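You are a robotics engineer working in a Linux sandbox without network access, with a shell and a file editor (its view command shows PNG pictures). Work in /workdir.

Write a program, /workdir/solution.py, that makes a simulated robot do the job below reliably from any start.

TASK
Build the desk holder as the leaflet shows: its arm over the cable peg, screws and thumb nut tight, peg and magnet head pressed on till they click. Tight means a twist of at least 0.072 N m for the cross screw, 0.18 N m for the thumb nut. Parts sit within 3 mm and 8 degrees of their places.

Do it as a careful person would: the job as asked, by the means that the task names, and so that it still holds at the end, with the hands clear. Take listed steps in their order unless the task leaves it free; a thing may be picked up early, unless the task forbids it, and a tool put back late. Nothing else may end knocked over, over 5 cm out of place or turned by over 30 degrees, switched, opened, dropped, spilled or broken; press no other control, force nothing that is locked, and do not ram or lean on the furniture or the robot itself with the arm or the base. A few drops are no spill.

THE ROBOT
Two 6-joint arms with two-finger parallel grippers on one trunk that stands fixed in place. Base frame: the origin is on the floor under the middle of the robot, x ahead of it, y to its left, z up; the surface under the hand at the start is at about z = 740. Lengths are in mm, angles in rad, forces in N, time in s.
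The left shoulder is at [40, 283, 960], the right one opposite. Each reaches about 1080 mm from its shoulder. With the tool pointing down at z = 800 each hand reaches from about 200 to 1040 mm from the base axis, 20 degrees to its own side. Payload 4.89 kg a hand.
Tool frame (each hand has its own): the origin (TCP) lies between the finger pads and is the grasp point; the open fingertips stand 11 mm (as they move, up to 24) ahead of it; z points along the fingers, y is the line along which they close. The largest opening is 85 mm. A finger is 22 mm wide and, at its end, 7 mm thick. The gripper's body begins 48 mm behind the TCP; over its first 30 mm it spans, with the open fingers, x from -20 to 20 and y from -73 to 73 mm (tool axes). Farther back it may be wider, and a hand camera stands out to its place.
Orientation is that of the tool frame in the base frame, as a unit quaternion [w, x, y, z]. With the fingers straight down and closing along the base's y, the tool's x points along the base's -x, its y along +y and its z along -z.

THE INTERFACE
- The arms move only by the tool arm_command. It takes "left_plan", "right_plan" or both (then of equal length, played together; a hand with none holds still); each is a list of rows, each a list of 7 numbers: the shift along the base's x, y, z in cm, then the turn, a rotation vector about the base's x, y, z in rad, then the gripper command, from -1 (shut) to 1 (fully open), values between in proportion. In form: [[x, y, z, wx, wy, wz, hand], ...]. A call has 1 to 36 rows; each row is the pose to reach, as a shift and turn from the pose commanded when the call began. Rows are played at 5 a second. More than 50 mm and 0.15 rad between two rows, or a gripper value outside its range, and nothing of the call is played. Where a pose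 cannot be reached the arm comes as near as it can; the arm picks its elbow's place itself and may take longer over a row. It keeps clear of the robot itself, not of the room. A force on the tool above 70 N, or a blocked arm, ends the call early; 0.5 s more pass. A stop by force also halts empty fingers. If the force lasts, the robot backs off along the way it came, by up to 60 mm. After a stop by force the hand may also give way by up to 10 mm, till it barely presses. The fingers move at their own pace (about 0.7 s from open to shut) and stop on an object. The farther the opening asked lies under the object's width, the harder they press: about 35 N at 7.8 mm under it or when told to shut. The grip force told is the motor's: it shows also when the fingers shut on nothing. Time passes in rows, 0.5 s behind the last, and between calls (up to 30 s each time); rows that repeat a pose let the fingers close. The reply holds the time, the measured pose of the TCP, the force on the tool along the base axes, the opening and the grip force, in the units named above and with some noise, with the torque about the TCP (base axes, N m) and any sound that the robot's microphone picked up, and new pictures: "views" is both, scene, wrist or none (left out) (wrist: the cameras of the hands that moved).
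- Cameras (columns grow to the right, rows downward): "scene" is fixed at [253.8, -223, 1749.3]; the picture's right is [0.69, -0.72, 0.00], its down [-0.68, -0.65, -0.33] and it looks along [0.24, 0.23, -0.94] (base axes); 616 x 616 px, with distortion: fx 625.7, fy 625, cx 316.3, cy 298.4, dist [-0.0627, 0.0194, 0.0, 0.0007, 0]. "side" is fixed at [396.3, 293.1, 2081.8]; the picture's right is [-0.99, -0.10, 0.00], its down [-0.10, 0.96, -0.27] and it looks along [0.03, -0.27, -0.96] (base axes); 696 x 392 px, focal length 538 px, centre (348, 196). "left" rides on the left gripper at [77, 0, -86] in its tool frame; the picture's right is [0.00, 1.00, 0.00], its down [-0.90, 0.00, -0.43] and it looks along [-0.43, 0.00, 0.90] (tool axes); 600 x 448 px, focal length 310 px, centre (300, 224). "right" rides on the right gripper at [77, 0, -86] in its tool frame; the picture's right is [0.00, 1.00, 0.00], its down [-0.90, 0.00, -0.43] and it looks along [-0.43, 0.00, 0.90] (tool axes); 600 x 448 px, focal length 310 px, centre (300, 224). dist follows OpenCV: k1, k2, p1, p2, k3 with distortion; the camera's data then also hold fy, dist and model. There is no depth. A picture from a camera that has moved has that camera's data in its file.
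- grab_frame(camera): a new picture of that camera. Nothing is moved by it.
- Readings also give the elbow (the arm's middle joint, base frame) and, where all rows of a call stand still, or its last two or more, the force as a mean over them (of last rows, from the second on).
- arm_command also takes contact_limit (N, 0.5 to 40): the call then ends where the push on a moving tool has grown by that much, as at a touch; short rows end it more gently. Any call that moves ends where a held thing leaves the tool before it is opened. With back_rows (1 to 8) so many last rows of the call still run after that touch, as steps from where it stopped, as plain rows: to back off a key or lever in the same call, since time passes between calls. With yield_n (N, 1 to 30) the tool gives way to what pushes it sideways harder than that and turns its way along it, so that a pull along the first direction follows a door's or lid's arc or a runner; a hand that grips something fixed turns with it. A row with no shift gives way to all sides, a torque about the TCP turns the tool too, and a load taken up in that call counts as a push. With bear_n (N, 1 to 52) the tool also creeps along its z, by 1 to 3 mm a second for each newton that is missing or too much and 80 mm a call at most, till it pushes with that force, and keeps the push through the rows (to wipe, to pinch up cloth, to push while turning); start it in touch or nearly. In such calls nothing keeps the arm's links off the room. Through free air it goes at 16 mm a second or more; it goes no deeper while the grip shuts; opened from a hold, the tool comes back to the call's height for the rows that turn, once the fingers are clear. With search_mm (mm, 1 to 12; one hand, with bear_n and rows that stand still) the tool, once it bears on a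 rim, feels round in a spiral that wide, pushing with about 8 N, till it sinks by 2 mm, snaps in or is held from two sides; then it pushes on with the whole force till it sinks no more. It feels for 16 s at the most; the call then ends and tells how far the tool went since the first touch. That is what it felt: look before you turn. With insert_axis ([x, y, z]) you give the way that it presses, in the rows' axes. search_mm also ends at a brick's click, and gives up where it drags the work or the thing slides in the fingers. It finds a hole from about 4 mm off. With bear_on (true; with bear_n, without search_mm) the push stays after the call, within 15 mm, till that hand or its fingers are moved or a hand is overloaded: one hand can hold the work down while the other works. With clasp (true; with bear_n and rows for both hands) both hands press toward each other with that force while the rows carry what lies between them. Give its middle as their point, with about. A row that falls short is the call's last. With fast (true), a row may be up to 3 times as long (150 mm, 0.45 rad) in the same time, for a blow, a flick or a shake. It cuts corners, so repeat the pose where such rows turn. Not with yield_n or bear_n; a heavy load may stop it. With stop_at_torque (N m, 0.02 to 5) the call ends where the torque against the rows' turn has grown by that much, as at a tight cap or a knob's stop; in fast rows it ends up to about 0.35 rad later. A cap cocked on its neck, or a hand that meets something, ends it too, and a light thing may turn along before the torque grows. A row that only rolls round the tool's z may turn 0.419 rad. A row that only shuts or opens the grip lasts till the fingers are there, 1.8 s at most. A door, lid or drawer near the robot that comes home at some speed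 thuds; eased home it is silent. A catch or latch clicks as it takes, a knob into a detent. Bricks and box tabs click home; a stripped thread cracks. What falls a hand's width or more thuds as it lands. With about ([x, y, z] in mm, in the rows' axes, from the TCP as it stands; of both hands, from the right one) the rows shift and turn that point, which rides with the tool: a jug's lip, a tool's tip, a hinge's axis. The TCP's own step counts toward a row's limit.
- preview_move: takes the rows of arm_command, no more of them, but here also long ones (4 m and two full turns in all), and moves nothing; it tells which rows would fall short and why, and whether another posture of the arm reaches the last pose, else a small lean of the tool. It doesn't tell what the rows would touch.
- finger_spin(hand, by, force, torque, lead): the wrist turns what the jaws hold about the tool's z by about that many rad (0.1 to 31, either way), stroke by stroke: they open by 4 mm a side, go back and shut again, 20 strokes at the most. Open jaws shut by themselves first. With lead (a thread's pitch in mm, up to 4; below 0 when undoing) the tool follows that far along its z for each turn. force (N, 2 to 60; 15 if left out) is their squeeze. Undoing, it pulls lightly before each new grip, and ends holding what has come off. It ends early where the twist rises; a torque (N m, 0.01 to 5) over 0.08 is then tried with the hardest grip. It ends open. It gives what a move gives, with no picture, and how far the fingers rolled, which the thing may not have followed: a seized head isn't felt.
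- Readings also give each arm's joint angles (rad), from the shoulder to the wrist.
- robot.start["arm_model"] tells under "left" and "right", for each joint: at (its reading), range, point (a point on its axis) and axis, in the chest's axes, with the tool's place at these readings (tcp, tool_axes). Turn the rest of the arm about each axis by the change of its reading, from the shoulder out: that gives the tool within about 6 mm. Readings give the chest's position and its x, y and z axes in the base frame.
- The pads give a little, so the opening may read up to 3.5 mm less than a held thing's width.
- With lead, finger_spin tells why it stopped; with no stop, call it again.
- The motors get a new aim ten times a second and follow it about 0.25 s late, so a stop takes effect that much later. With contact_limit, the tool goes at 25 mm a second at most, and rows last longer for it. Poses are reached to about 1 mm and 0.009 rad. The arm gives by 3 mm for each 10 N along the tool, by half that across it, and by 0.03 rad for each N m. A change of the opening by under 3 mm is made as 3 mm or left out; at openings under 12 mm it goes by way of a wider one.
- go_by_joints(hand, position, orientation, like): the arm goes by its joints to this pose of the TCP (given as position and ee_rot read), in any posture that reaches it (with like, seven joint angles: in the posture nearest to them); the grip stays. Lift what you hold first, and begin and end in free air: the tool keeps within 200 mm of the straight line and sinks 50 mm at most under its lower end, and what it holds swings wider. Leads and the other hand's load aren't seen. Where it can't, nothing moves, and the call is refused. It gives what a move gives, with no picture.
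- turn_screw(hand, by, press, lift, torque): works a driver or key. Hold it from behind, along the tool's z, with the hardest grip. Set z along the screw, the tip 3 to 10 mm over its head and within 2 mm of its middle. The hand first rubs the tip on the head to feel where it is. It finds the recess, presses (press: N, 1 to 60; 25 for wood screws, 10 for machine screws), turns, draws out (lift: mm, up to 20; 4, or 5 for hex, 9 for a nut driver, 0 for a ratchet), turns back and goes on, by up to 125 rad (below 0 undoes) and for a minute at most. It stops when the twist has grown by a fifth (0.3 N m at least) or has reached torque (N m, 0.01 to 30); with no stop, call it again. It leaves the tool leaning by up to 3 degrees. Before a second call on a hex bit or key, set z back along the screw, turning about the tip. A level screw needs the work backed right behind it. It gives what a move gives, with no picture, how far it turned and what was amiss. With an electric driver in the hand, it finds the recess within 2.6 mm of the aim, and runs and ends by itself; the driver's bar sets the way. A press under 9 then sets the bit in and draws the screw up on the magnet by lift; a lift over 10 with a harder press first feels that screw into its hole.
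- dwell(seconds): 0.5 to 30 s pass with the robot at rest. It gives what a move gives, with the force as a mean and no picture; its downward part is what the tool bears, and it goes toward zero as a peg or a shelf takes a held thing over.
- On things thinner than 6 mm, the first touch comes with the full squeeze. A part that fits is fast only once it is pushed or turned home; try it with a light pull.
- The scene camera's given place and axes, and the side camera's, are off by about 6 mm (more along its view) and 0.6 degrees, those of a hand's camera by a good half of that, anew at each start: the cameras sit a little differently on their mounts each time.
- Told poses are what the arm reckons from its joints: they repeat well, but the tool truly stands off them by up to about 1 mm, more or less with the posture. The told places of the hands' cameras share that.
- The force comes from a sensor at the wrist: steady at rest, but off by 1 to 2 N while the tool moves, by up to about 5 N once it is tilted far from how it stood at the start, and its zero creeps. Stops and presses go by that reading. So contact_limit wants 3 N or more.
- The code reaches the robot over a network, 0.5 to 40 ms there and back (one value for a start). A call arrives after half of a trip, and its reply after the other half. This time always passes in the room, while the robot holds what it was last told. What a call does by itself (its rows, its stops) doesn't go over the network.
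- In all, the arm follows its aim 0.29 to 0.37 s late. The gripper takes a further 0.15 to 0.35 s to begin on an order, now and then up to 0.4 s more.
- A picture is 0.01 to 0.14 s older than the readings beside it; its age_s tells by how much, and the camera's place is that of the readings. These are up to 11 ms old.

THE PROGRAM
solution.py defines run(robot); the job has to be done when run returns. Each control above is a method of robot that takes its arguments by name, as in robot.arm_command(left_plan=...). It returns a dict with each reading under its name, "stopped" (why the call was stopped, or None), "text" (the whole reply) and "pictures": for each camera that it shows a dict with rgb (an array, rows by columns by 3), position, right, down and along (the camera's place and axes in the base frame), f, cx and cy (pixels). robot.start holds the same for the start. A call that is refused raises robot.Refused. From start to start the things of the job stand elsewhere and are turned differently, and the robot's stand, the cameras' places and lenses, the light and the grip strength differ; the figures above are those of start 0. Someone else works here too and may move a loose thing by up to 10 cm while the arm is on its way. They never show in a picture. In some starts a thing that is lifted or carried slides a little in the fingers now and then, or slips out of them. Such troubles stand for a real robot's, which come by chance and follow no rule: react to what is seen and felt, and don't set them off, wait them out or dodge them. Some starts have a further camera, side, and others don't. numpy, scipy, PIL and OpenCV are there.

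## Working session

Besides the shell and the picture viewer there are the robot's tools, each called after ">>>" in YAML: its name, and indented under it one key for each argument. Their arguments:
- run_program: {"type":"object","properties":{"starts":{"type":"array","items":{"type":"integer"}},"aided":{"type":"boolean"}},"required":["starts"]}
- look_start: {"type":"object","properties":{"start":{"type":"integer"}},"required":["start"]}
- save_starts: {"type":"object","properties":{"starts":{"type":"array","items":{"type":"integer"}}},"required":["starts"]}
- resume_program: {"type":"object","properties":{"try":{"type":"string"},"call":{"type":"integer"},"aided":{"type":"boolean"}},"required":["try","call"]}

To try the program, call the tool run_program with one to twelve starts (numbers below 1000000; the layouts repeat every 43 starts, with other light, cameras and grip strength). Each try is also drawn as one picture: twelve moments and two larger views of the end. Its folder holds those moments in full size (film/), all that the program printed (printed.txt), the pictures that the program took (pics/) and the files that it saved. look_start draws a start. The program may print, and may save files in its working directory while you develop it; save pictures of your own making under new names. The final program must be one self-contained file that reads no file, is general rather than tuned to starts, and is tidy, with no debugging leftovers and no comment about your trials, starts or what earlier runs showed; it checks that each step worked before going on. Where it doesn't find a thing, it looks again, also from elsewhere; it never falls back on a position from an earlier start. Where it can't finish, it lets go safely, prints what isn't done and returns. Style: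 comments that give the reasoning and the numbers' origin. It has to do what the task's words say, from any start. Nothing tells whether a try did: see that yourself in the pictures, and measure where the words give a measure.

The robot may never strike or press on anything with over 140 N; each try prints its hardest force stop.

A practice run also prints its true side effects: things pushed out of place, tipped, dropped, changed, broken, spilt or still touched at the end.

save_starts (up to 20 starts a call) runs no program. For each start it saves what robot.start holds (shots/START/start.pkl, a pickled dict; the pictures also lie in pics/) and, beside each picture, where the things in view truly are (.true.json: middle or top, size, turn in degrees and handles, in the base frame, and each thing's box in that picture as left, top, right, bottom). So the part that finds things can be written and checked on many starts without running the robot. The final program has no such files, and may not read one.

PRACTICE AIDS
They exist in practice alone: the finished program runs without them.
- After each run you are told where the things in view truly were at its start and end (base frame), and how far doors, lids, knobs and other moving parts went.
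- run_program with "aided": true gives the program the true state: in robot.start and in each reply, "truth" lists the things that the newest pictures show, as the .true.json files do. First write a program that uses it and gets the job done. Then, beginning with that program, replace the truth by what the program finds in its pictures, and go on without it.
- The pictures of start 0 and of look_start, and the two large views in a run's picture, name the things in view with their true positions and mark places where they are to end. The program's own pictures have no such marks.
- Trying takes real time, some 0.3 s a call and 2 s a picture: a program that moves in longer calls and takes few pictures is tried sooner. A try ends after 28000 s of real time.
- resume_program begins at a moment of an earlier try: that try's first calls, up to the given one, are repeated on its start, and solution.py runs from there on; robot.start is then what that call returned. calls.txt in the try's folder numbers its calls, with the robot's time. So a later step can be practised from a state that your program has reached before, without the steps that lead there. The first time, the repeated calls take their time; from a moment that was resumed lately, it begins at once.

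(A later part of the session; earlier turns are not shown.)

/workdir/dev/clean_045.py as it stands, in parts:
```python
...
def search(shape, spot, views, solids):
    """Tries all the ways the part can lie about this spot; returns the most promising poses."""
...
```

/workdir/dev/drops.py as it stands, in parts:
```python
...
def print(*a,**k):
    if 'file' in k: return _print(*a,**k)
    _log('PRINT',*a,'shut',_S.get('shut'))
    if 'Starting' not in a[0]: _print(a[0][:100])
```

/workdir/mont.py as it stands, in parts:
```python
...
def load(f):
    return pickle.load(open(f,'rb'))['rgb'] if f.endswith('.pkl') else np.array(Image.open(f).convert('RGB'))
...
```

>>> run_program:
  starts: [98,99,100,101,102,103,104,105,106,107,108,109]

```text
start 98: the program ran to its end; ended at 1499 s after 663 calls; force stops 0; side effects: none; picture: runs/045_start98/film.png
truly, at the start (base frame, mm): flanged column middle [372.0, -58.0, 815.0], turned 69.0 degrees; foot cover middle [308.0, 7.0, 759.0], turned -97.0 degrees; holder arm middle [510.0, -210.0, 773.0], turned -90.0 degrees; nylon washer middle [395.0, -210.0, 762.0], turned -90.0 degrees; cross screw middle [415.0, 90.0, 771.0], turned -90.0 degrees; cross screw middle [415.0, 40.0, 771.0], turned -90.0 degrees; thumb nut middle [296.0, -287.0, 759.0], turned 160.0 degrees; magnet head middle [362.0, -323.0, 761.0], turned 110.0 degrees; cable peg middle [311.0, 124.0, 764.0], turned -18.0 degrees; cross screwdriver middle [453.0, 178.0, 854.0], turned 81.0 degrees; desk holder leaflet middle [709.0, -44.0, 873.0], turned -90.0 degrees; weighted base middle [475.0, -80.0, 758.0], turned -90.0 degrees; desk holder pallet middle [435.0, -80.0, 781.0], turned -90.0 degrees; green-sealed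 box middle [548.0, 385.0, 807.0], turned -90.0 degrees; red-sealed box middle [606.0, 383.0, 807.0], turned -90.0 degrees; blue-sealed box middle [664.0, 385.0, 807.0], turned -90.0 degrees
truly, at the end (base frame, mm): flanged column middle [500.0, -80.0, 824.0], turned 90.0 degrees; foot cover middle [500.0, -80.0, 768.0], turned -90.0 degrees; holder arm middle [474.0, -80.0, 879.0], turned -90.0 degrees; nylon washer middle [500.0, -80.0, 878.0], turned -95.0 degrees; cross screw middle [500.0, -109.0, 763.0], turned 10.0 degrees; thumb nut middle [500.0, -80.0, 887.0], turned 166.0 degrees; magnet head middle [448.0, -80.0, 892.0], turned 116.0 degrees; cable peg middle [447.0, -80.0, 766.0], turned 0.0 degrees
truly, parts that move: export carton back bottom flap turns from 90 (shut) to 0 (open) degrees: 0 at the start, 0 to 0 on the way, 0 at the end; export carton right bottom flap turns from 90 (shut) to 0 (open) degrees: -0 at the start, -0 to -0 on the way, -0 at the end; export carton back wall turns from 90 (shut) to 0 (open) degrees: 178 at the start, 178 to 178 on the way, 178 at the end; export carton front bottom flap turns from 90 (shut) to 0 (open) degrees: 0 at the start, 0 to 0 on the way, 0 at the end; export carton left bottom flap turns from 90 (shut) to 0 (open) degrees: 0 at the start, 0 to 0 on the way, 0 at the end
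Starting over with sliding the foot cover on: the foot cover is no longer where it was
The desk holder is built.

start 99: the program ran to its end; ended at 1504 s after 744 calls; force stops 0; side effects: none; picture: runs/045_start99/film.png
truly, at the start (base frame, mm): flanged column middle [459.0, 184.0, 815.0], turned 8.0 degrees; foot cover middle [392.0, 302.0, 759.0], turned -143.0 degrees; holder arm middle [610.0, -10.0, 773.0], turned -90.0 degrees; nylon washer middle [495.0, -10.0, 762.0], turned -90.0 degrees; cross screw middle [515.0, 290.0, 771.0], turned -90.0 degrees; cross screw middle [515.0, 240.0, 771.0], turned -90.0 degrees; thumb nut middle [674.0, -146.0, 759.0], turned 65.0 degrees; magnet head middle [444.0, -175.0, 761.0], turned -178.0 degrees; cable peg middle [663.0, 159.0, 764.0], turned -25.0 degrees; cross screwdriver middle [553.0, 378.0, 854.0], turned 81.0 degrees; green-sealed box middle [648.0, 585.0, 807.0], turned -90.0 degrees; weighted base middle [575.0, 120.0, 758.0], turned -90.0 degrees; desk holder pallet middle [535.0, 120.0, 781.0], turned -90.0 degrees; red-sealed box middle [706.0, 583.0, 807.0], turned -90.0 degrees; blue-sealed box middle [764.0, 585.0, 807.0], turned -90.0 degrees; desk holder leaflet middle [863.0, 146.0, 873.0], turned -83.0 degrees
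truly, at the end (base frame, mm): flanged column middle [600.0, 120.0, 824.0], turned 90.0 degrees; foot cover middle [599.0, 120.0, 768.0], turned -90.0 degrees; holder arm middle [574.0, 120.0, 879.0], turned -91.0 degrees; nylon washer middle [600.0, 120.0, 878.0], turned -91.0 degrees; thumb nut middle [600.0, 120.0, 887.0], turned 47.0 degrees; magnet head middle [548.0, 120.0, 892.0], turned -164.0 degrees; cable peg middle [547.0, 120.0, 766.0], turned -25.0 degrees; green-sealed box middle [648.0, 585.0, 807.0], turned -90.0 degrees; cross screwdriver middle [554.0, 377.0, 854.0], turned 84.0 degrees; red-sealed box middle [706.0, 583.0, 807.0], turned -90.0 degrees; blue-sealed box middle [764.0, 585.0, 807.0], turned -90.0 degrees
Starting over with sliding the foot cover on: the foot cover is no longer where it was
The desk holder is built.

start 100: the program ran to its end; ended at 1494 s after 657 calls; force stops 0; side effects: none; picture: runs/045_start100/film.png
truly, at the start (base frame, mm): flanged column middle [380.0, -79.0, 815.0], turned 26.0 degrees; foot cover middle [384.0, 142.0, 759.0], turned -152.0 degrees; holder arm middle [610.0, -210.0, 773.0], turned -90.0 degrees; nylon washer middle [495.0, -210.0, 762.0], turned -90.0 degrees; cross screw middle [515.0, 90.0, 771.0], turned -90.0 degrees; cross screw middle [515.0, 40.0, 771.0], turned -90.0 degrees; thumb nut middle [439.0, -262.0, 759.0], turned -141.0 degrees; magnet head middle [564.0, -306.0, 761.0], turned -66.0 degrees; cable peg middle [412.0, -348.0, 764.0], turned 59.0 degrees; cross screwdriver middle [553.0, 178.0, 854.0], turned 81.0 degrees; desk holder leaflet middle [831.0, -4.0, 873.0], turned -93.0 degrees; weighted base middle [575.0, -80.0,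 758.0], turned -90.0 degrees; green-sealed box middle [648.0, 385.0, 807.0], turned -90.0 degrees; desk holder pallet middle [535.0, -80.0, 781.0], turned -90.0 degrees; red-sealed box middle [706.0, 383.0, 807.0], turned -90.0 degrees; blue-sealed box middle [764.0, 385.0, 807.0], turned -90.0 degrees
truly, at the end (base frame, mm): flanged column middle [600.0, -80.0, 824.0], turned 91.0 degrees; foot cover middle [600.0, -80.0, 768.0], turned 91.0 degrees; holder arm middle [575.0, -80.0, 879.0], turned -90.0 degrees; nylon washer middle [600.0, -81.0, 878.0], turned -89.0 degrees; thumb nut middle [600.0, -80.0, 887.0], turned -172.0 degrees; magnet head middle [548.0, -80.0, 892.0], turned -59.0 degrees; cable peg middle [547.0, -80.0, 766.0], turned 60.0 degrees; export carton back bottom flap middle [646.0, 635.0, 751.0], turned to 0.0 degrees (shut 90.0, open 0.0); export carton right bottom flap middle [650.0, 605.0, 744.0], turned to -0.0 degrees (shut 90.0, open 0.0); green-sealed box middle [648.0, 385.0, 807.0], turned -90.0 degrees
truly, parts that move: export carton back bottom flap turns from 90 (shut) to 0 (open) degrees: 0 at the start, 0 to 0 on the way, 0 at the end; export carton right bottom flap turns from 90 (shut) to 0 (open) degrees: -0 at the start, -0 to -0 on the way, -0 at the end
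The desk holder is built.

start 101: the program ran to its end; ended at 1648 s after 758 calls; force stops 0; side effects: none; picture: runs/045_start101/film.png
truly, at the start (base frame, mm): flanged column middle [644.0, 43.0, 815.0], turned -108.0 degrees; foot cover middle [441.0, 116.0, 759.0], turned 100.0 degrees; holder arm middle [610.0, -210.0, 773.0], turned -90.0 degrees; nylon washer middle [495.0, -210.0, 762.0], turned -90.0 degrees; cross screw middle [515.0, 90.0, 771.0], turned -90.0 degrees; cross screw middle [515.0, 40.0, 771.0], turned -90.0 degrees; thumb nut middle [393.0, -221.0, 759.0], turned 2.0 degrees; magnet head middle [564.0, -348.0, 761.0], turned -86.0 degrees; cable peg middle [656.0, -252.0, 764.0], turned -104.0 degrees; cross screwdriver middle [553.0, 179.0, 854.0], turned 81.0 degrees; green-sealed box middle [648.0, 385.0, 807.0], turned -90.0 degrees; red-sealed box middle [706.0, 383.0, 807.0], turned -90.0 degrees; weighted base middle [575.0, -80.0, 758.0], turned -90.0 degrees; desk holder pallet middle [535.0, -80.0, 781.0], turned -90.0 degrees; blue-sealed box middle [764.0, 385.0, 807.0], turned -90.0 degrees; ribbed foam stand middle [735.0, 385.0, 757.0], turned -90.0 degrees
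truly, at the end (base frame, mm): flanged column middle [600.0, -80.0, 824.0], turned -90.0 degrees; foot cover middle [600.0, -79.0, 768.0], turned 91.0 degrees; holder arm middle [574.0, -80.0, 879.0], turned -90.0 degrees; nylon washer middle [600.0, -81.0, 878.0], turned -98.0 degrees; thumb nut middle [600.0, -80.0, 887.0], turned -25.0 degrees; magnet head middle [548.0, -80.0, 892.0], turned -87.0 degrees; cable peg middle [547.0, -80.0, 766.0], turned -105.0 degrees; green-sealed box middle [648.0, 385.0, 807.0], turned -90.0 degrees
truly, parts that move: export carton back bottom flap turns from 90 (shut) to 0 (open) degrees: 0 at the start, 0 to 0 on the way, 0 at the end; export carton right bottom flap turns from 90 (shut) to 0 (open) degrees: -0 at the start, -0 to -0 on the way, -0 at the end; export carton front bottom flap turns from 90 (shut) to 0 (open) degrees: 0 at the start, 0 to 0 on the way, 0 at the end
Starting over with tightening the screws: the screwdriver slipped
The desk holder is built.

start 102: the program ran to its end; ended at 1443 s after 717 calls; force stops 0; side effects: none; picture: runs/045_start102/film.png
truly, at the start (base frame, mm): flanged column middle [474.0, 117.0, 815.0], turned -64.0 degrees; foot cover middle [568.0, 165.0, 759.0], turned 88.0 degrees; holder arm middle [510.0, -160.0, 773.0], turned -90.0 degrees; nylon washer middle [395.0, -160.0, 762.0], turned -90.0 degrees; cross screw middle [415.0, 140.0, 771.0], turned -90.0 degrees; cross screw middle [415.0, 90.0, 771.0], turned -90.0 degrees; thumb nut middle [325.0, 43.0, 759.0], turned 47.0 degrees; magnet head middle [344.0, -336.0, 761.0], turned 147.0 degrees; cable peg middle [433.0, -239.0, 764.0], turned 125.0 degrees; cross screwdriver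 middle [453.0, 229.0, 854.0], turned 81.0 degrees; desk holder leaflet middle [759.0, -25.0, 873.0], turned -81.0 degrees; blue-sealed box middle [664.0, 435.0, 807.0], turned -90.0 degrees; red-sealed box middle [606.0, 433.0, 807.0], turned -90.0 degrees; orange-sealed box middle [722.0, 433.0, 807.0], turned -90.0 degrees; green-sealed box middle [548.0, 435.0, 807.0], turned -90.0 degrees; ribbed foam stand middle [635.0, 435.0, 757.0], turned -90.0 degrees
truly, at the end (base frame, mm): flanged column middle [500.0, -30.0, 824.0], turned -90.0 degrees; foot cover middle [499.0, -30.0, 768.0], turned 90.0 degrees; holder arm middle [474.0, -30.0, 879.0], turned -90.0 degrees; nylon washer middle [500.0, -30.0, 878.0], turned -103.0 degrees; thumb nut middle [500.0, -30.0, 887.0], turned 13.0 degrees; magnet head middle [448.0, -31.0, 892.0], turned 149.0 degrees; cable peg middle [447.0, -30.0, 766.0], turned 155.0 degrees; export carton back bottom flap middle [546.0, 685.0, 751.0], turned to 0.0 degrees (shut 90.0, open 0.0); green-sealed box middle [548.0, 435.0, 807.0], turned -90.0 degrees; red-sealed box middle [606.0, 433.0, 807.0], turned -90.0 degrees; export carton back wall middle [660.0, 685.0, 751.0], turned to 178.0 degrees (shut 90.0, open 0.0); blue-sealed box middle [664.0, 435.0, 807.0], turned -90.0 degrees; export carton front bottom flap middle [546.0, 835.0, 742.0], turned to 0.0 degrees (shut 90.0, open 0.0); export carton left bottom flap middle [550.0, 865.0, 748.0], turned to 0.0 degrees (shut 90.0, open 0.0)
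truly, parts that move: export carton back bottom flap turns from 90 (shut) to 0 (open) degrees: 0 at the start, 0 to 0 on the way, 0 at the end; export carton back wall turns from 90 (shut) to 0 (open) degrees: 178 at the start, 178 to 178 on the way, 178 at the end; export carton front bottom flap turns from 90 (shut) to 0 (open) degrees: 0 at the start, 0 to 0 on the way, 0 at the end; export carton left bottom flap turns from 90 (shut) to 0 (open) degrees: 0 at the start, 0 to 0 on the way, 0 at the end; export carton right bottom flap turns from 90 (shut) to 0 (open) degrees: -0 at the start, -0 to -0 on the way, -0 at the end
Starting over with pressing on the magnet head: stopped in row 6 (left hand): the held thing left the tool; the commanded pose is now the measured one
The desk holder is built.

start 103: the program ran to its end; ended at 1526 s after 675 calls; force stops 0; side effects: none; picture: runs/045_start103/film.png
truly, at the start (base frame, mm): flanged column middle [616.0, 139.0, 815.0], turned -88.0 degrees; foot cover middle [379.0, 122.0, 759.0], turned -21.0 degrees; holder arm middle [560.0, -110.0, 773.0], turned -90.0 degrees; nylon washer middle [445.0, -110.0, 762.0], turned -90.0 degrees; cross screw middle [465.0, 190.0, 771.0], turned -90.0 degrees; cross screw middle [465.0, 140.0, 771.0], turned -90.0 degrees; thumb nut middle [379.0, 25.0, 759.0], turned -61.0 degrees; magnet head middle [460.0, -276.0, 761.0], turned 128.0 degrees; cable peg middle [396.0, 198.0, 764.0], turned 54.0 degrees; cross screwdriver middle [503.0, 278.0, 854.0], turned 81.0 degrees; green-sealed box middle [598.0, 485.0, 807.0], turned -90.0 degrees; weighted base middle [525.0, 20.0, 758.0], turned -90.0 degrees; desk holder leaflet middle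 [779.0, -61.0, 873.0], turned -95.0 degrees; red-sealed box middle [656.0, 483.0, 807.0], turned -90.0 degrees; desk holder pallet middle [485.0, 20.0, 781.0], turned -90.0 degrees; blue-sealed box middle [714.0, 485.0, 807.0], turned -90.0 degrees
truly, at the end (base frame, mm): flanged column middle [550.0, 20.0, 824.0], turned -90.0 degrees; foot cover middle [549.0, 21.0, 768.0], turned 90.0 degrees; holder arm middle [524.0, 20.0, 879.0], turned -90.0 degrees; nylon washer middle [550.0, 20.0, 878.0], turned 90.0 degrees; cross screw middle [550.0, -9.0, 763.0], turned 12.0 degrees; cross screw middle [550.0, 49.0, 763.0], turned 119.0 degrees; thumb nut middle [550.0, 20.0, 887.0], turned -88.0 degrees; magnet head middle [498.0, 20.0, 892.0], turned 160.0 degrees; cable peg middle [497.0, 20.0, 766.0], turned 53.0 degrees; green-sealed box middle [598.0, 485.0, 807.0], turned -90.0 degrees; red-sealed box middle [656.0, 483.0, 807.0], turned -90.0 degrees; export carton back bottom flap middle [596.0, 735.0, 751.0], turned to 0.0 degrees (shut 90.0, open 0.0); export carton right bottom flap middle [600.0, 705.0, 744.0], turned to -0.0 degrees (shut 90.0, open 0.0); blue-sealed box middle [714.0, 485.0, 807.0], turned -90.0 degrees; cross screwdriver middle [507.0, 278.0, 854.0], turned 113.0 degrees
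truly, parts that move: export carton back bottom flap turns from 90 (shut) to 0 (open) degrees: 0 at the start, 0 to 0 on the way, 0 at the end; export carton right bottom flap turns from 90 (shut) to 0 (open) degrees: -0 at the start, -0 to -0 on the way, -0 at the end
Starting over with setting the washer on: stopped in row 7 (right hand): the held thing left the tool; the commanded pose is now the measured one
The desk holder is built.

start 104: the program ran to its end; ended at 1625 s after 720 calls; force stops 0; side effects: none; picture: runs/045_start104/film.png
truly, at the start (base frame, mm): flanged column middle [403.0, 68.0, 815.0], turned 92.0 degrees; foot cover middle [431.0, 213.0, 759.0], turned -105.0 degrees; holder arm middle [610.0, -110.0, 773.0], turned -90.0 degrees; nylon washer middle [495.0, -110.0, 762.0], turned -90.0 degrees; cross screw middle [515.0, 190.0, 771.0], turned -90.0 degrees; cross screw middle [515.0, 140.0, 771.0], turned -90.0 degrees; thumb nut middle [687.0, -85.0, 759.0], turned 134.0 degrees; magnet head middle [542.0, -296.0, 759.0], turned 47.0 degrees; cable peg middle [384.0, -136.0, 764.0], turned 39.0 degrees; cross screwdriver middle [553.0, 278.0, 854.0], turned 81.0 degrees; weighted base middle [575.0, 20.0, 758.0], turned -90.0 degrees; desk holder pallet middle [535.0, 20.0, 781.0], turned -90.0 degrees; green-sealed box middle [648.0, 485.0, 807.0], turned -90.0 degrees; desk holder leaflet middle [865.0, 11.0, 873.0], turned -95.0 degrees; red-sealed box middle [706.0, 483.0, 807.0], turned -90.0 degrees
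truly, at the end (base frame, mm): flanged column middle [600.0, 20.0, 824.0], turned 90.0 degrees; foot cover middle [599.0, 20.0, 768.0], turned -90.0 degrees; holder arm middle [574.0, 21.0, 879.0], turned -91.0 degrees; nylon washer middle [600.0, 20.0, 878.0], turned -91.0 degrees; thumb nut middle [600.0, 20.0, 887.0], turned 123.0 degrees; magnet head middle [548.0, 21.0, 892.0], turned 109.0 degrees; cable peg middle [547.0, 20.0, 766.0], turned 39.0 degrees; green-sealed box middle [648.0, 485.0, 807.0], turned -90.0 degrees; export carton back bottom flap middle [646.0, 735.0, 751.0], turned to 0.0 degrees (shut 90.0, open 0.0); red-sealed box middle [706.0, 483.0, 807.0], turned -90.0 degrees
truly, parts that move: export carton back bottom flap turns from 90 (shut) to 0 (open) degrees: 0 at the start, 0 to 0 on the way, 0 at the end
The desk holder is built.

start 105: the program ran to its end; ended at 1560 s after 702 calls; force stops 0; side effects: none; picture: runs/045_start105/film.png
truly, at the start (base frame, mm): flanged column middle [681.0, 244.0, 815.0], turned 46.0 degrees; foot cover middle [632.0, 139.0, 759.0], turned -164.0 degrees; holder arm middle [660.0, -110.0, 773.0], turned -90.0 degrees; nylon washer middle [545.0, -110.0, 762.0], turned -90.0 degrees; cross screw middle [565.0, 190.0, 771.0], turned -90.0 degrees; cross screw middle [565.0, 140.0, 771.0], turned -90.0 degrees; thumb nut middle [448.0, -219.0, 759.0], turned 95.0 degrees; magnet head middle [615.0, -210.0, 761.0], turned 18.0 degrees; cable peg middle [447.0, -22.0, 764.0], turned -117.0 degrees; cross screwdriver middle [603.0, 278.0, 854.0], turned 81.0 degrees; desk holder pallet middle [585.0, 20.0, 781.0], turned -90.0 degrees; weighted base middle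 [625.0, 20.0, 758.0], turned -90.0 degrees; green-sealed box middle [698.0, 485.0, 807.0], turned -90.0 degrees
truly, at the end (base frame, mm): flanged column middle [650.0, 19.0, 824.0], turned 90.0 degrees; foot cover middle [650.0, 19.0, 768.0], turned -90.0 degrees; holder arm middle [625.0, 19.0, 879.0], turned -90.0 degrees; nylon washer middle [651.0, 19.0, 878.0], turned -94.0 degrees; thumb nut middle [650.0, 19.0, 887.0], turned 75.0 degrees; magnet head middle [598.0, 19.0, 892.0], turned 3.0 degrees; cable peg middle [597.0, 19.0, 766.0], turned -122.0 degrees; green-sealed box middle [698.0, 485.0, 807.0], turned -90.0 degrees
Starting over with setting the arm on: the arm has already caught in its seat
Starting over with pressing on the magnet head: the magnet head is no longer where it was
The desk holder is built.

start 106: the program ran to its end; ended at 1585 s after 684 calls; force stops 0; side effects: none; picture: runs/045_start106/film.png
truly, at the start (base frame, mm): flanged column middle [385.0, 131.0, 815.0], turned -77.0 degrees; foot cover middle [369.0, 367.0, 759.0], turned -3.0 degrees; holder arm middle [560.0, -10.0, 773.0], turned -90.0 degrees; nylon washer middle [445.0, -10.0, 762.0], turned -90.0 degrees; cross screw middle [465.0, 290.0, 771.0], turned -90.0 degrees; cross screw middle [465.0, 240.0, 771.0], turned -90.0 degrees; thumb nut middle [377.0, -157.0, 759.0], turned -148.0 degrees; magnet head middle [522.0, -90.0, 761.0], turned 103.0 degrees; cable peg middle [567.0, 333.0, 764.0], turned 15.0 degrees; cross screwdriver middle [503.0, 378.0, 854.0], turned 81.0 degrees; desk holder leaflet middle [777.0, 78.0, 873.0], turned -91.0 degrees; weighted base middle [525.0, 120.0, 758.0], turned -90.0 degrees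; desk holder pallet middle [485.0, 120.0, 781.0], turned -90.0 degrees; green-sealed box middle [598.0, 585.0, 807.0], turned -90.0 degrees; red-sealed box middle [656.0, 583.0, 807.0], turned -90.0 degrees; blue-sealed box middle [714.0, 585.0, 807.0], turned -90.0 degrees
truly, at the end (base frame, mm): flanged column middle [550.0, 119.0, 824.0], turned -90.0 degrees; foot cover middle [550.0, 120.0, 768.0], turned -90.0 degrees; holder arm middle [525.0, 119.0, 879.0], turned -90.0 degrees; nylon washer middle [550.0, 119.0, 878.0], turned -91.0 degrees; thumb nut middle [550.0, 119.0, 887.0], turned -163.0 degrees; magnet head middle [498.0, 119.0, 892.0], turned 96.0 degrees; cable peg middle [497.0, 120.0, 766.0], turned 15.0 degrees; green-sealed box middle [598.0, 585.0, 807.0], turned -90.0 degrees; cross screwdriver middle [506.0, 380.0, 854.0], turned 119.0 degrees; red-sealed box middle [656.0, 583.0, 807.0], turned -90.0 degrees; blue-sealed box middle [714.0, 585.0, 807.0], turned -90.0 degrees; export carton right bottom flap middle [600.0, 805.0, 744.0], turned to -0.0 degrees (shut 90.0, open 0.0); ribbed foam stand middle [685.0, 585.0, 757.0], turned -90.0 degrees; export carton back bottom flap middle [596.0, 835.0, 751.0], turned to 0.0 degrees (shut 90.0, open 0.0)
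truly, parts that move: export carton right bottom flap turns from 90 (shut) to 0 (open) degrees: -0 at the start, -0 to -0 on the way, -0 at the end; export carton back bottom flap turns from 90 (shut) to 0 (open) degrees: 0 at the start, 0 to 0 on the way, 0 at the end
The desk holder is built.

start 107: the program ran to its end; ended at 1479 s after 640 calls; force stops 0; side effects: none; picture: runs/045_start107/film.png
truly, at the start (base frame, mm): flanged column middle [633.0, -70.0, 815.0], turned 95.0 degrees; foot cover middle [358.0, 89.0, 759.0], turned -4.0 degrees; holder arm middle [560.0, -160.0, 773.0], turned -90.0 degrees; nylon washer middle [445.0, -160.0, 762.0], turned -90.0 degrees; thumb nut middle [475.0, -350.0, 750.0], turned 161.0 degrees; magnet head middle [341.0, -239.0, 761.0], turned 65.0 degrees; cable peg middle [411.0, -12.0, 764.0], turned -3.0 degrees; cross screwdriver middle [503.0, 228.0, 854.0], turned 81.0 degrees; red-sealed box middle [656.0, 433.0, 807.0], turned -90.0 degrees; green-sealed box middle [598.0, 435.0, 807.0], turned -90.0 degrees; blue-sealed box middle [714.0, 435.0, 807.0], turned -90.0 degrees; orange-sealed box middle [772.0, 433.0, 807.0], turned -90.0 degrees; ribbed foam stand middle [685.0, 435.0, 757.0], turned -90.0 degrees; weighted base middle [525.0, -30.0, 758.0], turned -90.0 degrees; desk holder pallet middle [485.0, -30.0, 781.0], turned -90.0 degrees; desk holder leaflet middle [795.0, -92.0, 873.0], turned -90.0 degrees
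truly, at the end (base frame, mm): flanged column middle [550.0, -29.0, 824.0], turned 90.0 degrees; foot cover middle [550.0, -29.0, 768.0], turned 90.0 degrees; holder arm middle [525.0, -30.0, 879.0], turned -90.0 degrees; nylon washer middle [550.0, -30.0, 878.0], turned -94.0 degrees; thumb nut middle [550.0, -29.0, 887.0], turned -171.0 degrees; magnet head middle [498.0, -30.0, 892.0], turned 97.0 degrees; cable peg middle [497.0, -30.0, 766.0], turned -3.0 degrees; export carton back bottom flap middle [596.0, 685.0, 751.0], turned to 0.0 degrees (shut 90.0, open 0.0); green-sealed box middle [598.0, 435.0, 807.0], turned -90.0 degrees; export carton right bottom flap middle [600.0, 655.0, 744.0], turned to -0.0 degrees (shut 90.0, open 0.0); red-sealed box middle [656.0, 433.0, 807.0], turned -90.0 degrees
truly, parts that move: export carton back bottom flap turns from 90 (shut) to 0 (open) degrees: 0 at the start, 0 to 0 on the way, 0 at the end; export carton right bottom flap turns from 90 (shut) to 0 (open) degrees: -0 at the start, -0 to -0 on the way, -0 at the end; export carton front bottom flap turns from 90 (shut) to 0 (open) degrees: 0 at the start, 0 to 0 on the way, 0 at the end
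The desk holder is built.

start 108: the program ran to its end; ended at 1557 s after 725 calls; force stops 0; side effects: none; picture: runs/045_start108/film.png
truly, at the start (base frame, mm): flanged column middle [414.0, 334.0, 815.0], turned 83.0 degrees; foot cover middle [337.0, 328.0, 759.0], turned -131.0 degrees; holder arm middle [560.0, -10.0, 773.0], turned -90.0 degrees; nylon washer middle [445.0, -10.0, 762.0], turned -90.0 degrees; cross screw middle [465.0, 290.0, 771.0], turned -90.0 degrees; cross screw middle [465.0, 240.0, 771.0], turned -90.0 degrees; thumb nut middle [430.0, 107.0, 759.0], turned -12.0 degrees; magnet head middle [610.0, -128.0, 761.0], turned 132.0 degrees; cable peg middle [691.0, -56.0, 752.0], turned -40.0 degrees; cross screwdriver middle [503.0, 378.0, 854.0], turned 81.0 degrees; green-sealed box middle [598.0, 585.0, 807.0], turned -90.0 degrees; red-sealed box middle [656.0, 583.0, 807.0], turned -90.0 degrees; blue-sealed box middle [714.0, 585.0, 807.0], turned -90.0 degrees; weighted base middle [525.0, 120.0, 758.0], turned -90.0 degrees; ribbed foam stand middle [685.0, 585.0, 757.0], turned -90.0 degrees; desk holder pallet middle [485.0, 120.0, 781.0], turned -90.0 degrees
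truly, at the end (base frame, mm): flanged column middle [550.0, 120.0, 824.0], turned 90.0 degrees; foot cover middle [550.0, 120.0, 768.0], turned -90.0 degrees; holder arm middle [525.0, 120.0, 879.0], turned -90.0 degrees; nylon washer middle [550.0, 120.0, 878.0], turned -90.0 degrees; thumb nut middle [550.0, 120.0, 887.0], turned -28.0 degrees; magnet head middle [498.0, 120.0, 892.0], turned 133.0 degrees; cable peg middle [497.0, 120.0, 766.0], turned -59.0 degrees; green-sealed box middle [598.0, 585.0, 807.0], turned -90.0 degrees; cross screwdriver middle [504.0, 377.0, 854.0], turned 90.0 degrees; red-sealed box middle [656.0, 583.0, 807.0], turned -90.0 degrees; blue-sealed box middle [714.0, 585.0, 807.0], turned -90.0 degrees; export carton right bottom flap middle [600.0, 805.0, 744.0], turned to -0.0 degrees (shut 90.0, open 0.0); ribbed foam stand middle [685.0, 585.0, 757.0], turned -90.0 degrees; export carton back bottom flap middle [596.0, 835.0, 751.0], turned to 0.0 degrees (shut 90.0, open 0.0)
truly, parts that move: export carton right bottom flap turns from 90 (shut) to 0 (open) degrees: -0 at the start, -0 to -0 on the way, -0 at the end; export carton back bottom flap turns from 90 (shut) to 0 (open) degrees: 0 at the start, 0 to 0 on the way, 0 at the end
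Starting over with sliding the foot cover on: the foot cover is no longer where it was
The desk holder is built.

start 109: the program ran to its end; ended at 1631 s after 723 calls; force stops 0; side effects: none; picture: runs/045_start109/film.png
truly, at the start (base frame, mm): flanged column middle [683.0, 182.0, 815.0], turned 106.0 degrees; foot cover middle [437.0, 209.0, 759.0], turned -141.0 degrees; holder arm middle [610.0, -160.0, 773.0], turned -90.0 degrees; nylon washer middle [495.0, -160.0, 762.0], turned -90.0 degrees; cross screw middle [515.0, 140.0, 771.0], turned -90.0 degrees; cross screw middle [515.0, 90.0, 771.0], turned -90.0 degrees; thumb nut middle [384.0, 42.0, 759.0], turned 173.0 degrees; magnet head middle [463.0, -36.0, 761.0], turned -143.0 degrees; cable peg middle [599.0, 184.0, 764.0], turned 91.0 degrees; cross screwdriver middle [553.0, 228.0, 854.0], turned 81.0 degrees; green-sealed box middle [648.0, 435.0, 807.0], turned -90.0 degrees; red-sealed box middle [706.0, 433.0, 807.0], turned -90.0 degrees; blue-sealed box middle [764.0, 435.0, 807.0], turned -90.0 degrees; ribbed foam stand middle [735.0, 435.0, 757.0], turned -90.0 degrees; weighted base middle [575.0, -30.0, 758.0], turned -90.0 degrees; orange-sealed box middle [822.0, 433.0, 807.0], turned -90.0 degrees
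truly, at the end (base frame, mm): flanged column middle [600.0, -30.0, 824.0], turned 90.0 degrees; foot cover middle [600.0, -29.0, 768.0], turned -90.0 degrees; holder arm middle [575.0, -30.0, 879.0], turned -90.0 degrees; nylon washer middle [600.0, -30.0, 878.0], turned -90.0 degrees; thumb nut middle [600.0, -30.0, 887.0], turned 146.0 degrees; magnet head middle [548.0, -30.0, 892.0], turned -143.0 degrees; cable peg middle [547.0, -30.0, 766.0], turned 41.0 degrees
truly, parts that move: export carton back bottom flap turns from 90 (shut) to 0 (open) degrees: 0 at the start, 0 to 0 on the way, 0 at the end; export carton right bottom flap turns from 90 (shut) to 0 (open) degrees: -0 at the start, -0 to -0 on the way, -0 at the end
Starting over with pressing in the cable peg: the cable peg is no longer where it was
The desk holder is built.
```

```bash
cd /workdir && cmp solution.py dev/clean_045.py; cat dev/turns.py | head -20; ls runs/045_start103 runs/045_start103/film | head -30; cat > /tmp/t.py <<'E'
import pickle,glob,re
for r in sorted(glob.glob('runs/039_*')+glob.glob('runs/042_*')+glob.glob('runs/036_*')):
    out=[]
    for n in range(1,len(glob.glob(r+'/v*.pkl'))+1):
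        d=pickle.load(open(f'{r}/v{n}.pkl','rb'))
        for t in d['truth'] or []:
            if 'screwdriver' in t['name'] and abs(t['centre'][2]-854)<1.5:
                x=(int(t['yaw']),t['tilt'])
                if not out or out[-1][1:]!=x: out.append((n,*x))
    print(r[5:],out)
E
python3 /tmp/t.py
```

```text
import glob,re,sys
for r in sorted(sum((glob.glob('runs/'+a) for a in sys.argv[1:]),[])):
    out=[]
    for l in open(r+'/log.txt'):
        if 'turn_scre' in l and '#' in l:
            t=re.search(r'turned: (\S+?)\'',l); T=re.search(r' T (\S+)',l)[1]
            rest=re.sub(r"\['turned: \S+?'",'',l[l.rindex(' w ')+8:].strip())
            out.append('%.1f'%float(t[1]) + (' TW(%s)|'%T if 'twist has grown' in l else rest[:50] if len(rest)>2 else ''))
    print(r[5:8],r[-2:],*out)
runs/045_start103:
calls.txt
film
film.png
pics
printed.txt
solution.py

runs/045_start103/film:
00_0s.png
01_51s.png
02_74s.png
03_123s.png
04_187s.png
05_244s.png
06_356s.png
07_559s.png
08_863s.png
09_1186s.png
10_1351s.png
11_1526s.png
036_start56 [(1, 81, 87), (62, 117, 86), (72, 118, 86)]
036_start58 [(1, 81, 87), (48, 99, 85)]
036_start59 [(1, 81, 87), (48, 96, 87), (57, 97, 87)]
036_start60 [(1, 81, 87), (49, 93, 85), (83, 94, 85)]
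036_start61 [(1, 81, 87), (46, 105, 87), (61, 97, 85)]
036_start62 [(1, 81, 87), (72, 95, 85), (160, 94, 85)]
036_start63 [(1, 81, 87), (54, 95, 86), (87, 95, 87)]
036_start64 [(1, 81, 87), (49, 90, 85), (87, 91, 85)]
036_start65 [(1, 81, 87), (72, 63, 87), (75, 64, 86)]
036_start66 [(1, 81, 87), (52, 115, 87)]
036_start67 [(1, 81, 87), (53, 110, 87)]
036_start68 [(1, 81, 87), (89, -4, 89), (94, 2, 87), (95, -37, 87), (139, -38, 87)]
039_start71 [(1, 81, 87), (52, 103, 85)]
039_start72 [(1, 81, 87), (49, 78, 86)]
039_start73 [(1, 81, 87), (57, 103, 87), (89, 170, 86), (91, 85, 84), (109, 72, 86)]
039_start74 [(1, 81, 87), (54, 86, 85)]
039_start75 [(1, 81, 87), (54, 82, 86)]
039_start76 [(1, 81, 87), (54, 117, 87)]
039_start77 [(1, 81, 87), (48, 96, 88)]
039_start78 [(1, 81, 87), (58, 115, 86)]
039_start79 [(1, 81, 87), (82, 104, 85), (117, 101, 85)]
039_start80 [(1, 81, 87), (52, 105, 87)]
039_start81 [(1, 81, 87), (49, 70, 86), (61, 106, 85)]
039_start82 [(1, 81, 87), (74, 95, 85)]
042_start86 [(1, 81, 87), (48, 75, 86)]
042_start87 [(1, 81, 87), (48, 84, 85)]
042_start88 [(1, 81, 87), (58, 144, 85), (61, 171, 88), (73, 157, 86), (83, -176, 87)]
042_start89 [(1, 81, 87), (48, 98, 85), (80, 97, 85)]
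042_start90 [(1, 81, 87), (48, 96, 85), (76, 97, 85)]
042_start91 [(1, 81, 87), (52, 108, 86), (80, 108, 85)]
042_start92 [(1, 81, 87), (52, 103, 85), (67, 102, 85)]
042_start93 [(1, 81, 87), (52, 95, 87)]
042_start94 [(1, 81, 87), (54, 79, 86), (82, 78, 86)]
042_start95 [(1, 81, 87), (69, 78, 86)]
042_start96 [(1, 81, 87), (69, 80, 86)]
042_start97 [(1, 81, 87), (52, 95, 87)]
```

View /workdir/runs/045_start102/film.png

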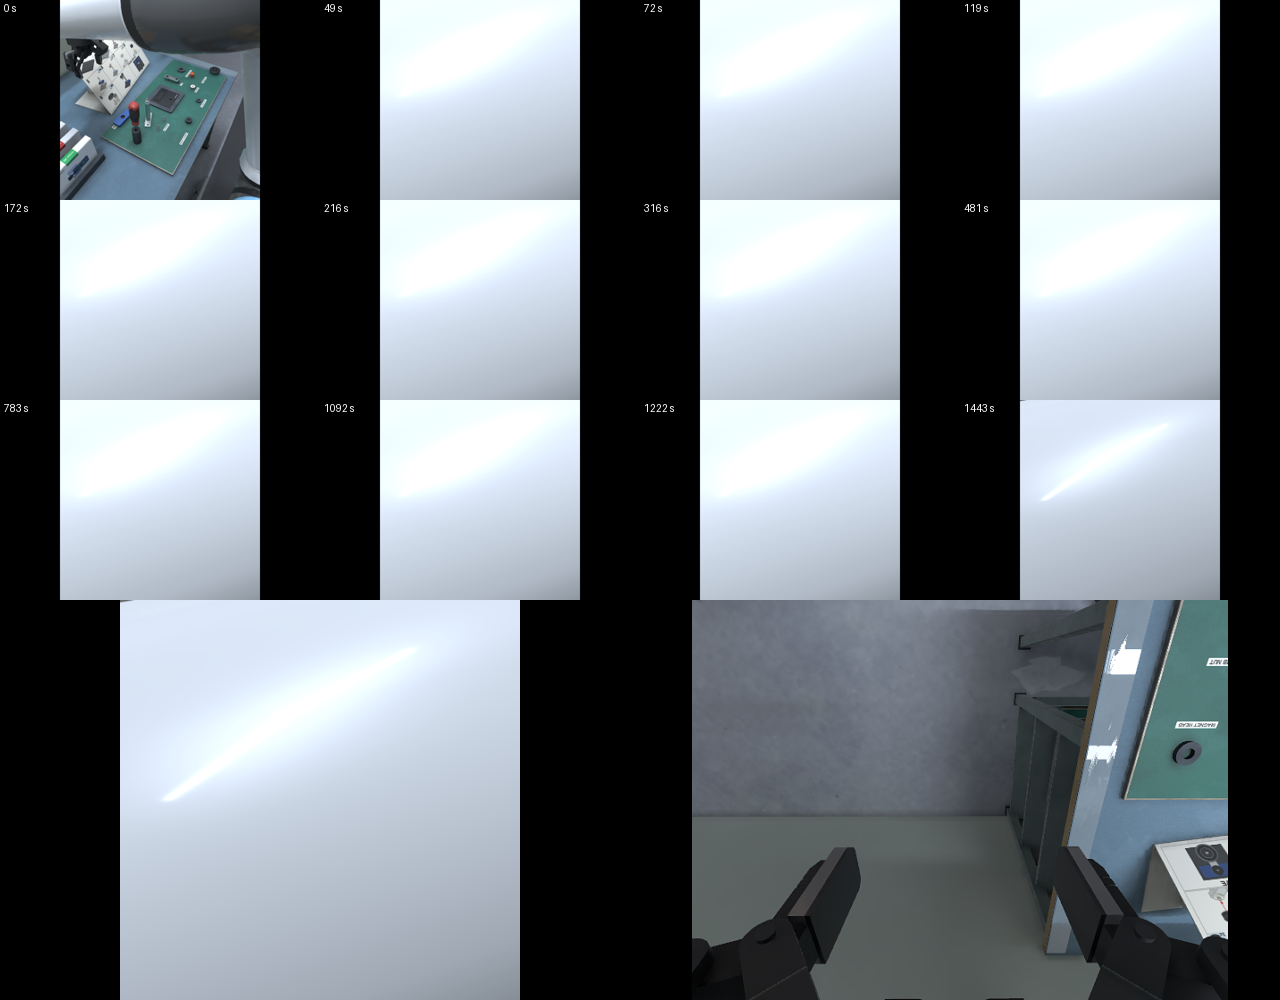

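```bash
cd /workdir && cat > dev/ends.py <<'E'
import sys,glob,cv2,numpy as np,re
ims=[]
for r in sorted(glob.glob(f'runs/{sys.argv[1]}_*'),key=lambda s:int(s.split('start')[1])):
    f=sorted(glob.glob(r+'/pics/*.png'),key=lambda s:int(re.search(r'pics/(\d+)',s)[1]))[-1]
    im=cv2.resize(cv2.imread(f),(400,299),interpolation=cv2.INTER_AREA)[::-1,::-1].copy()
    cv2.putText(im,r.split('start')[1],(5,290),0,0.8,(0,255,255),2); ims.append(im)
ims+=[ims[0]*0]*(-len(ims)%4)
cv2.imwrite('v/ends_%s.png'%sys.argv[1],np.vstack([np.hstack(ims[i:i+4]) for i in range(0,len(ims),4)]))
E
python3 dev/ends.py 045
```

```text
(no output)
```

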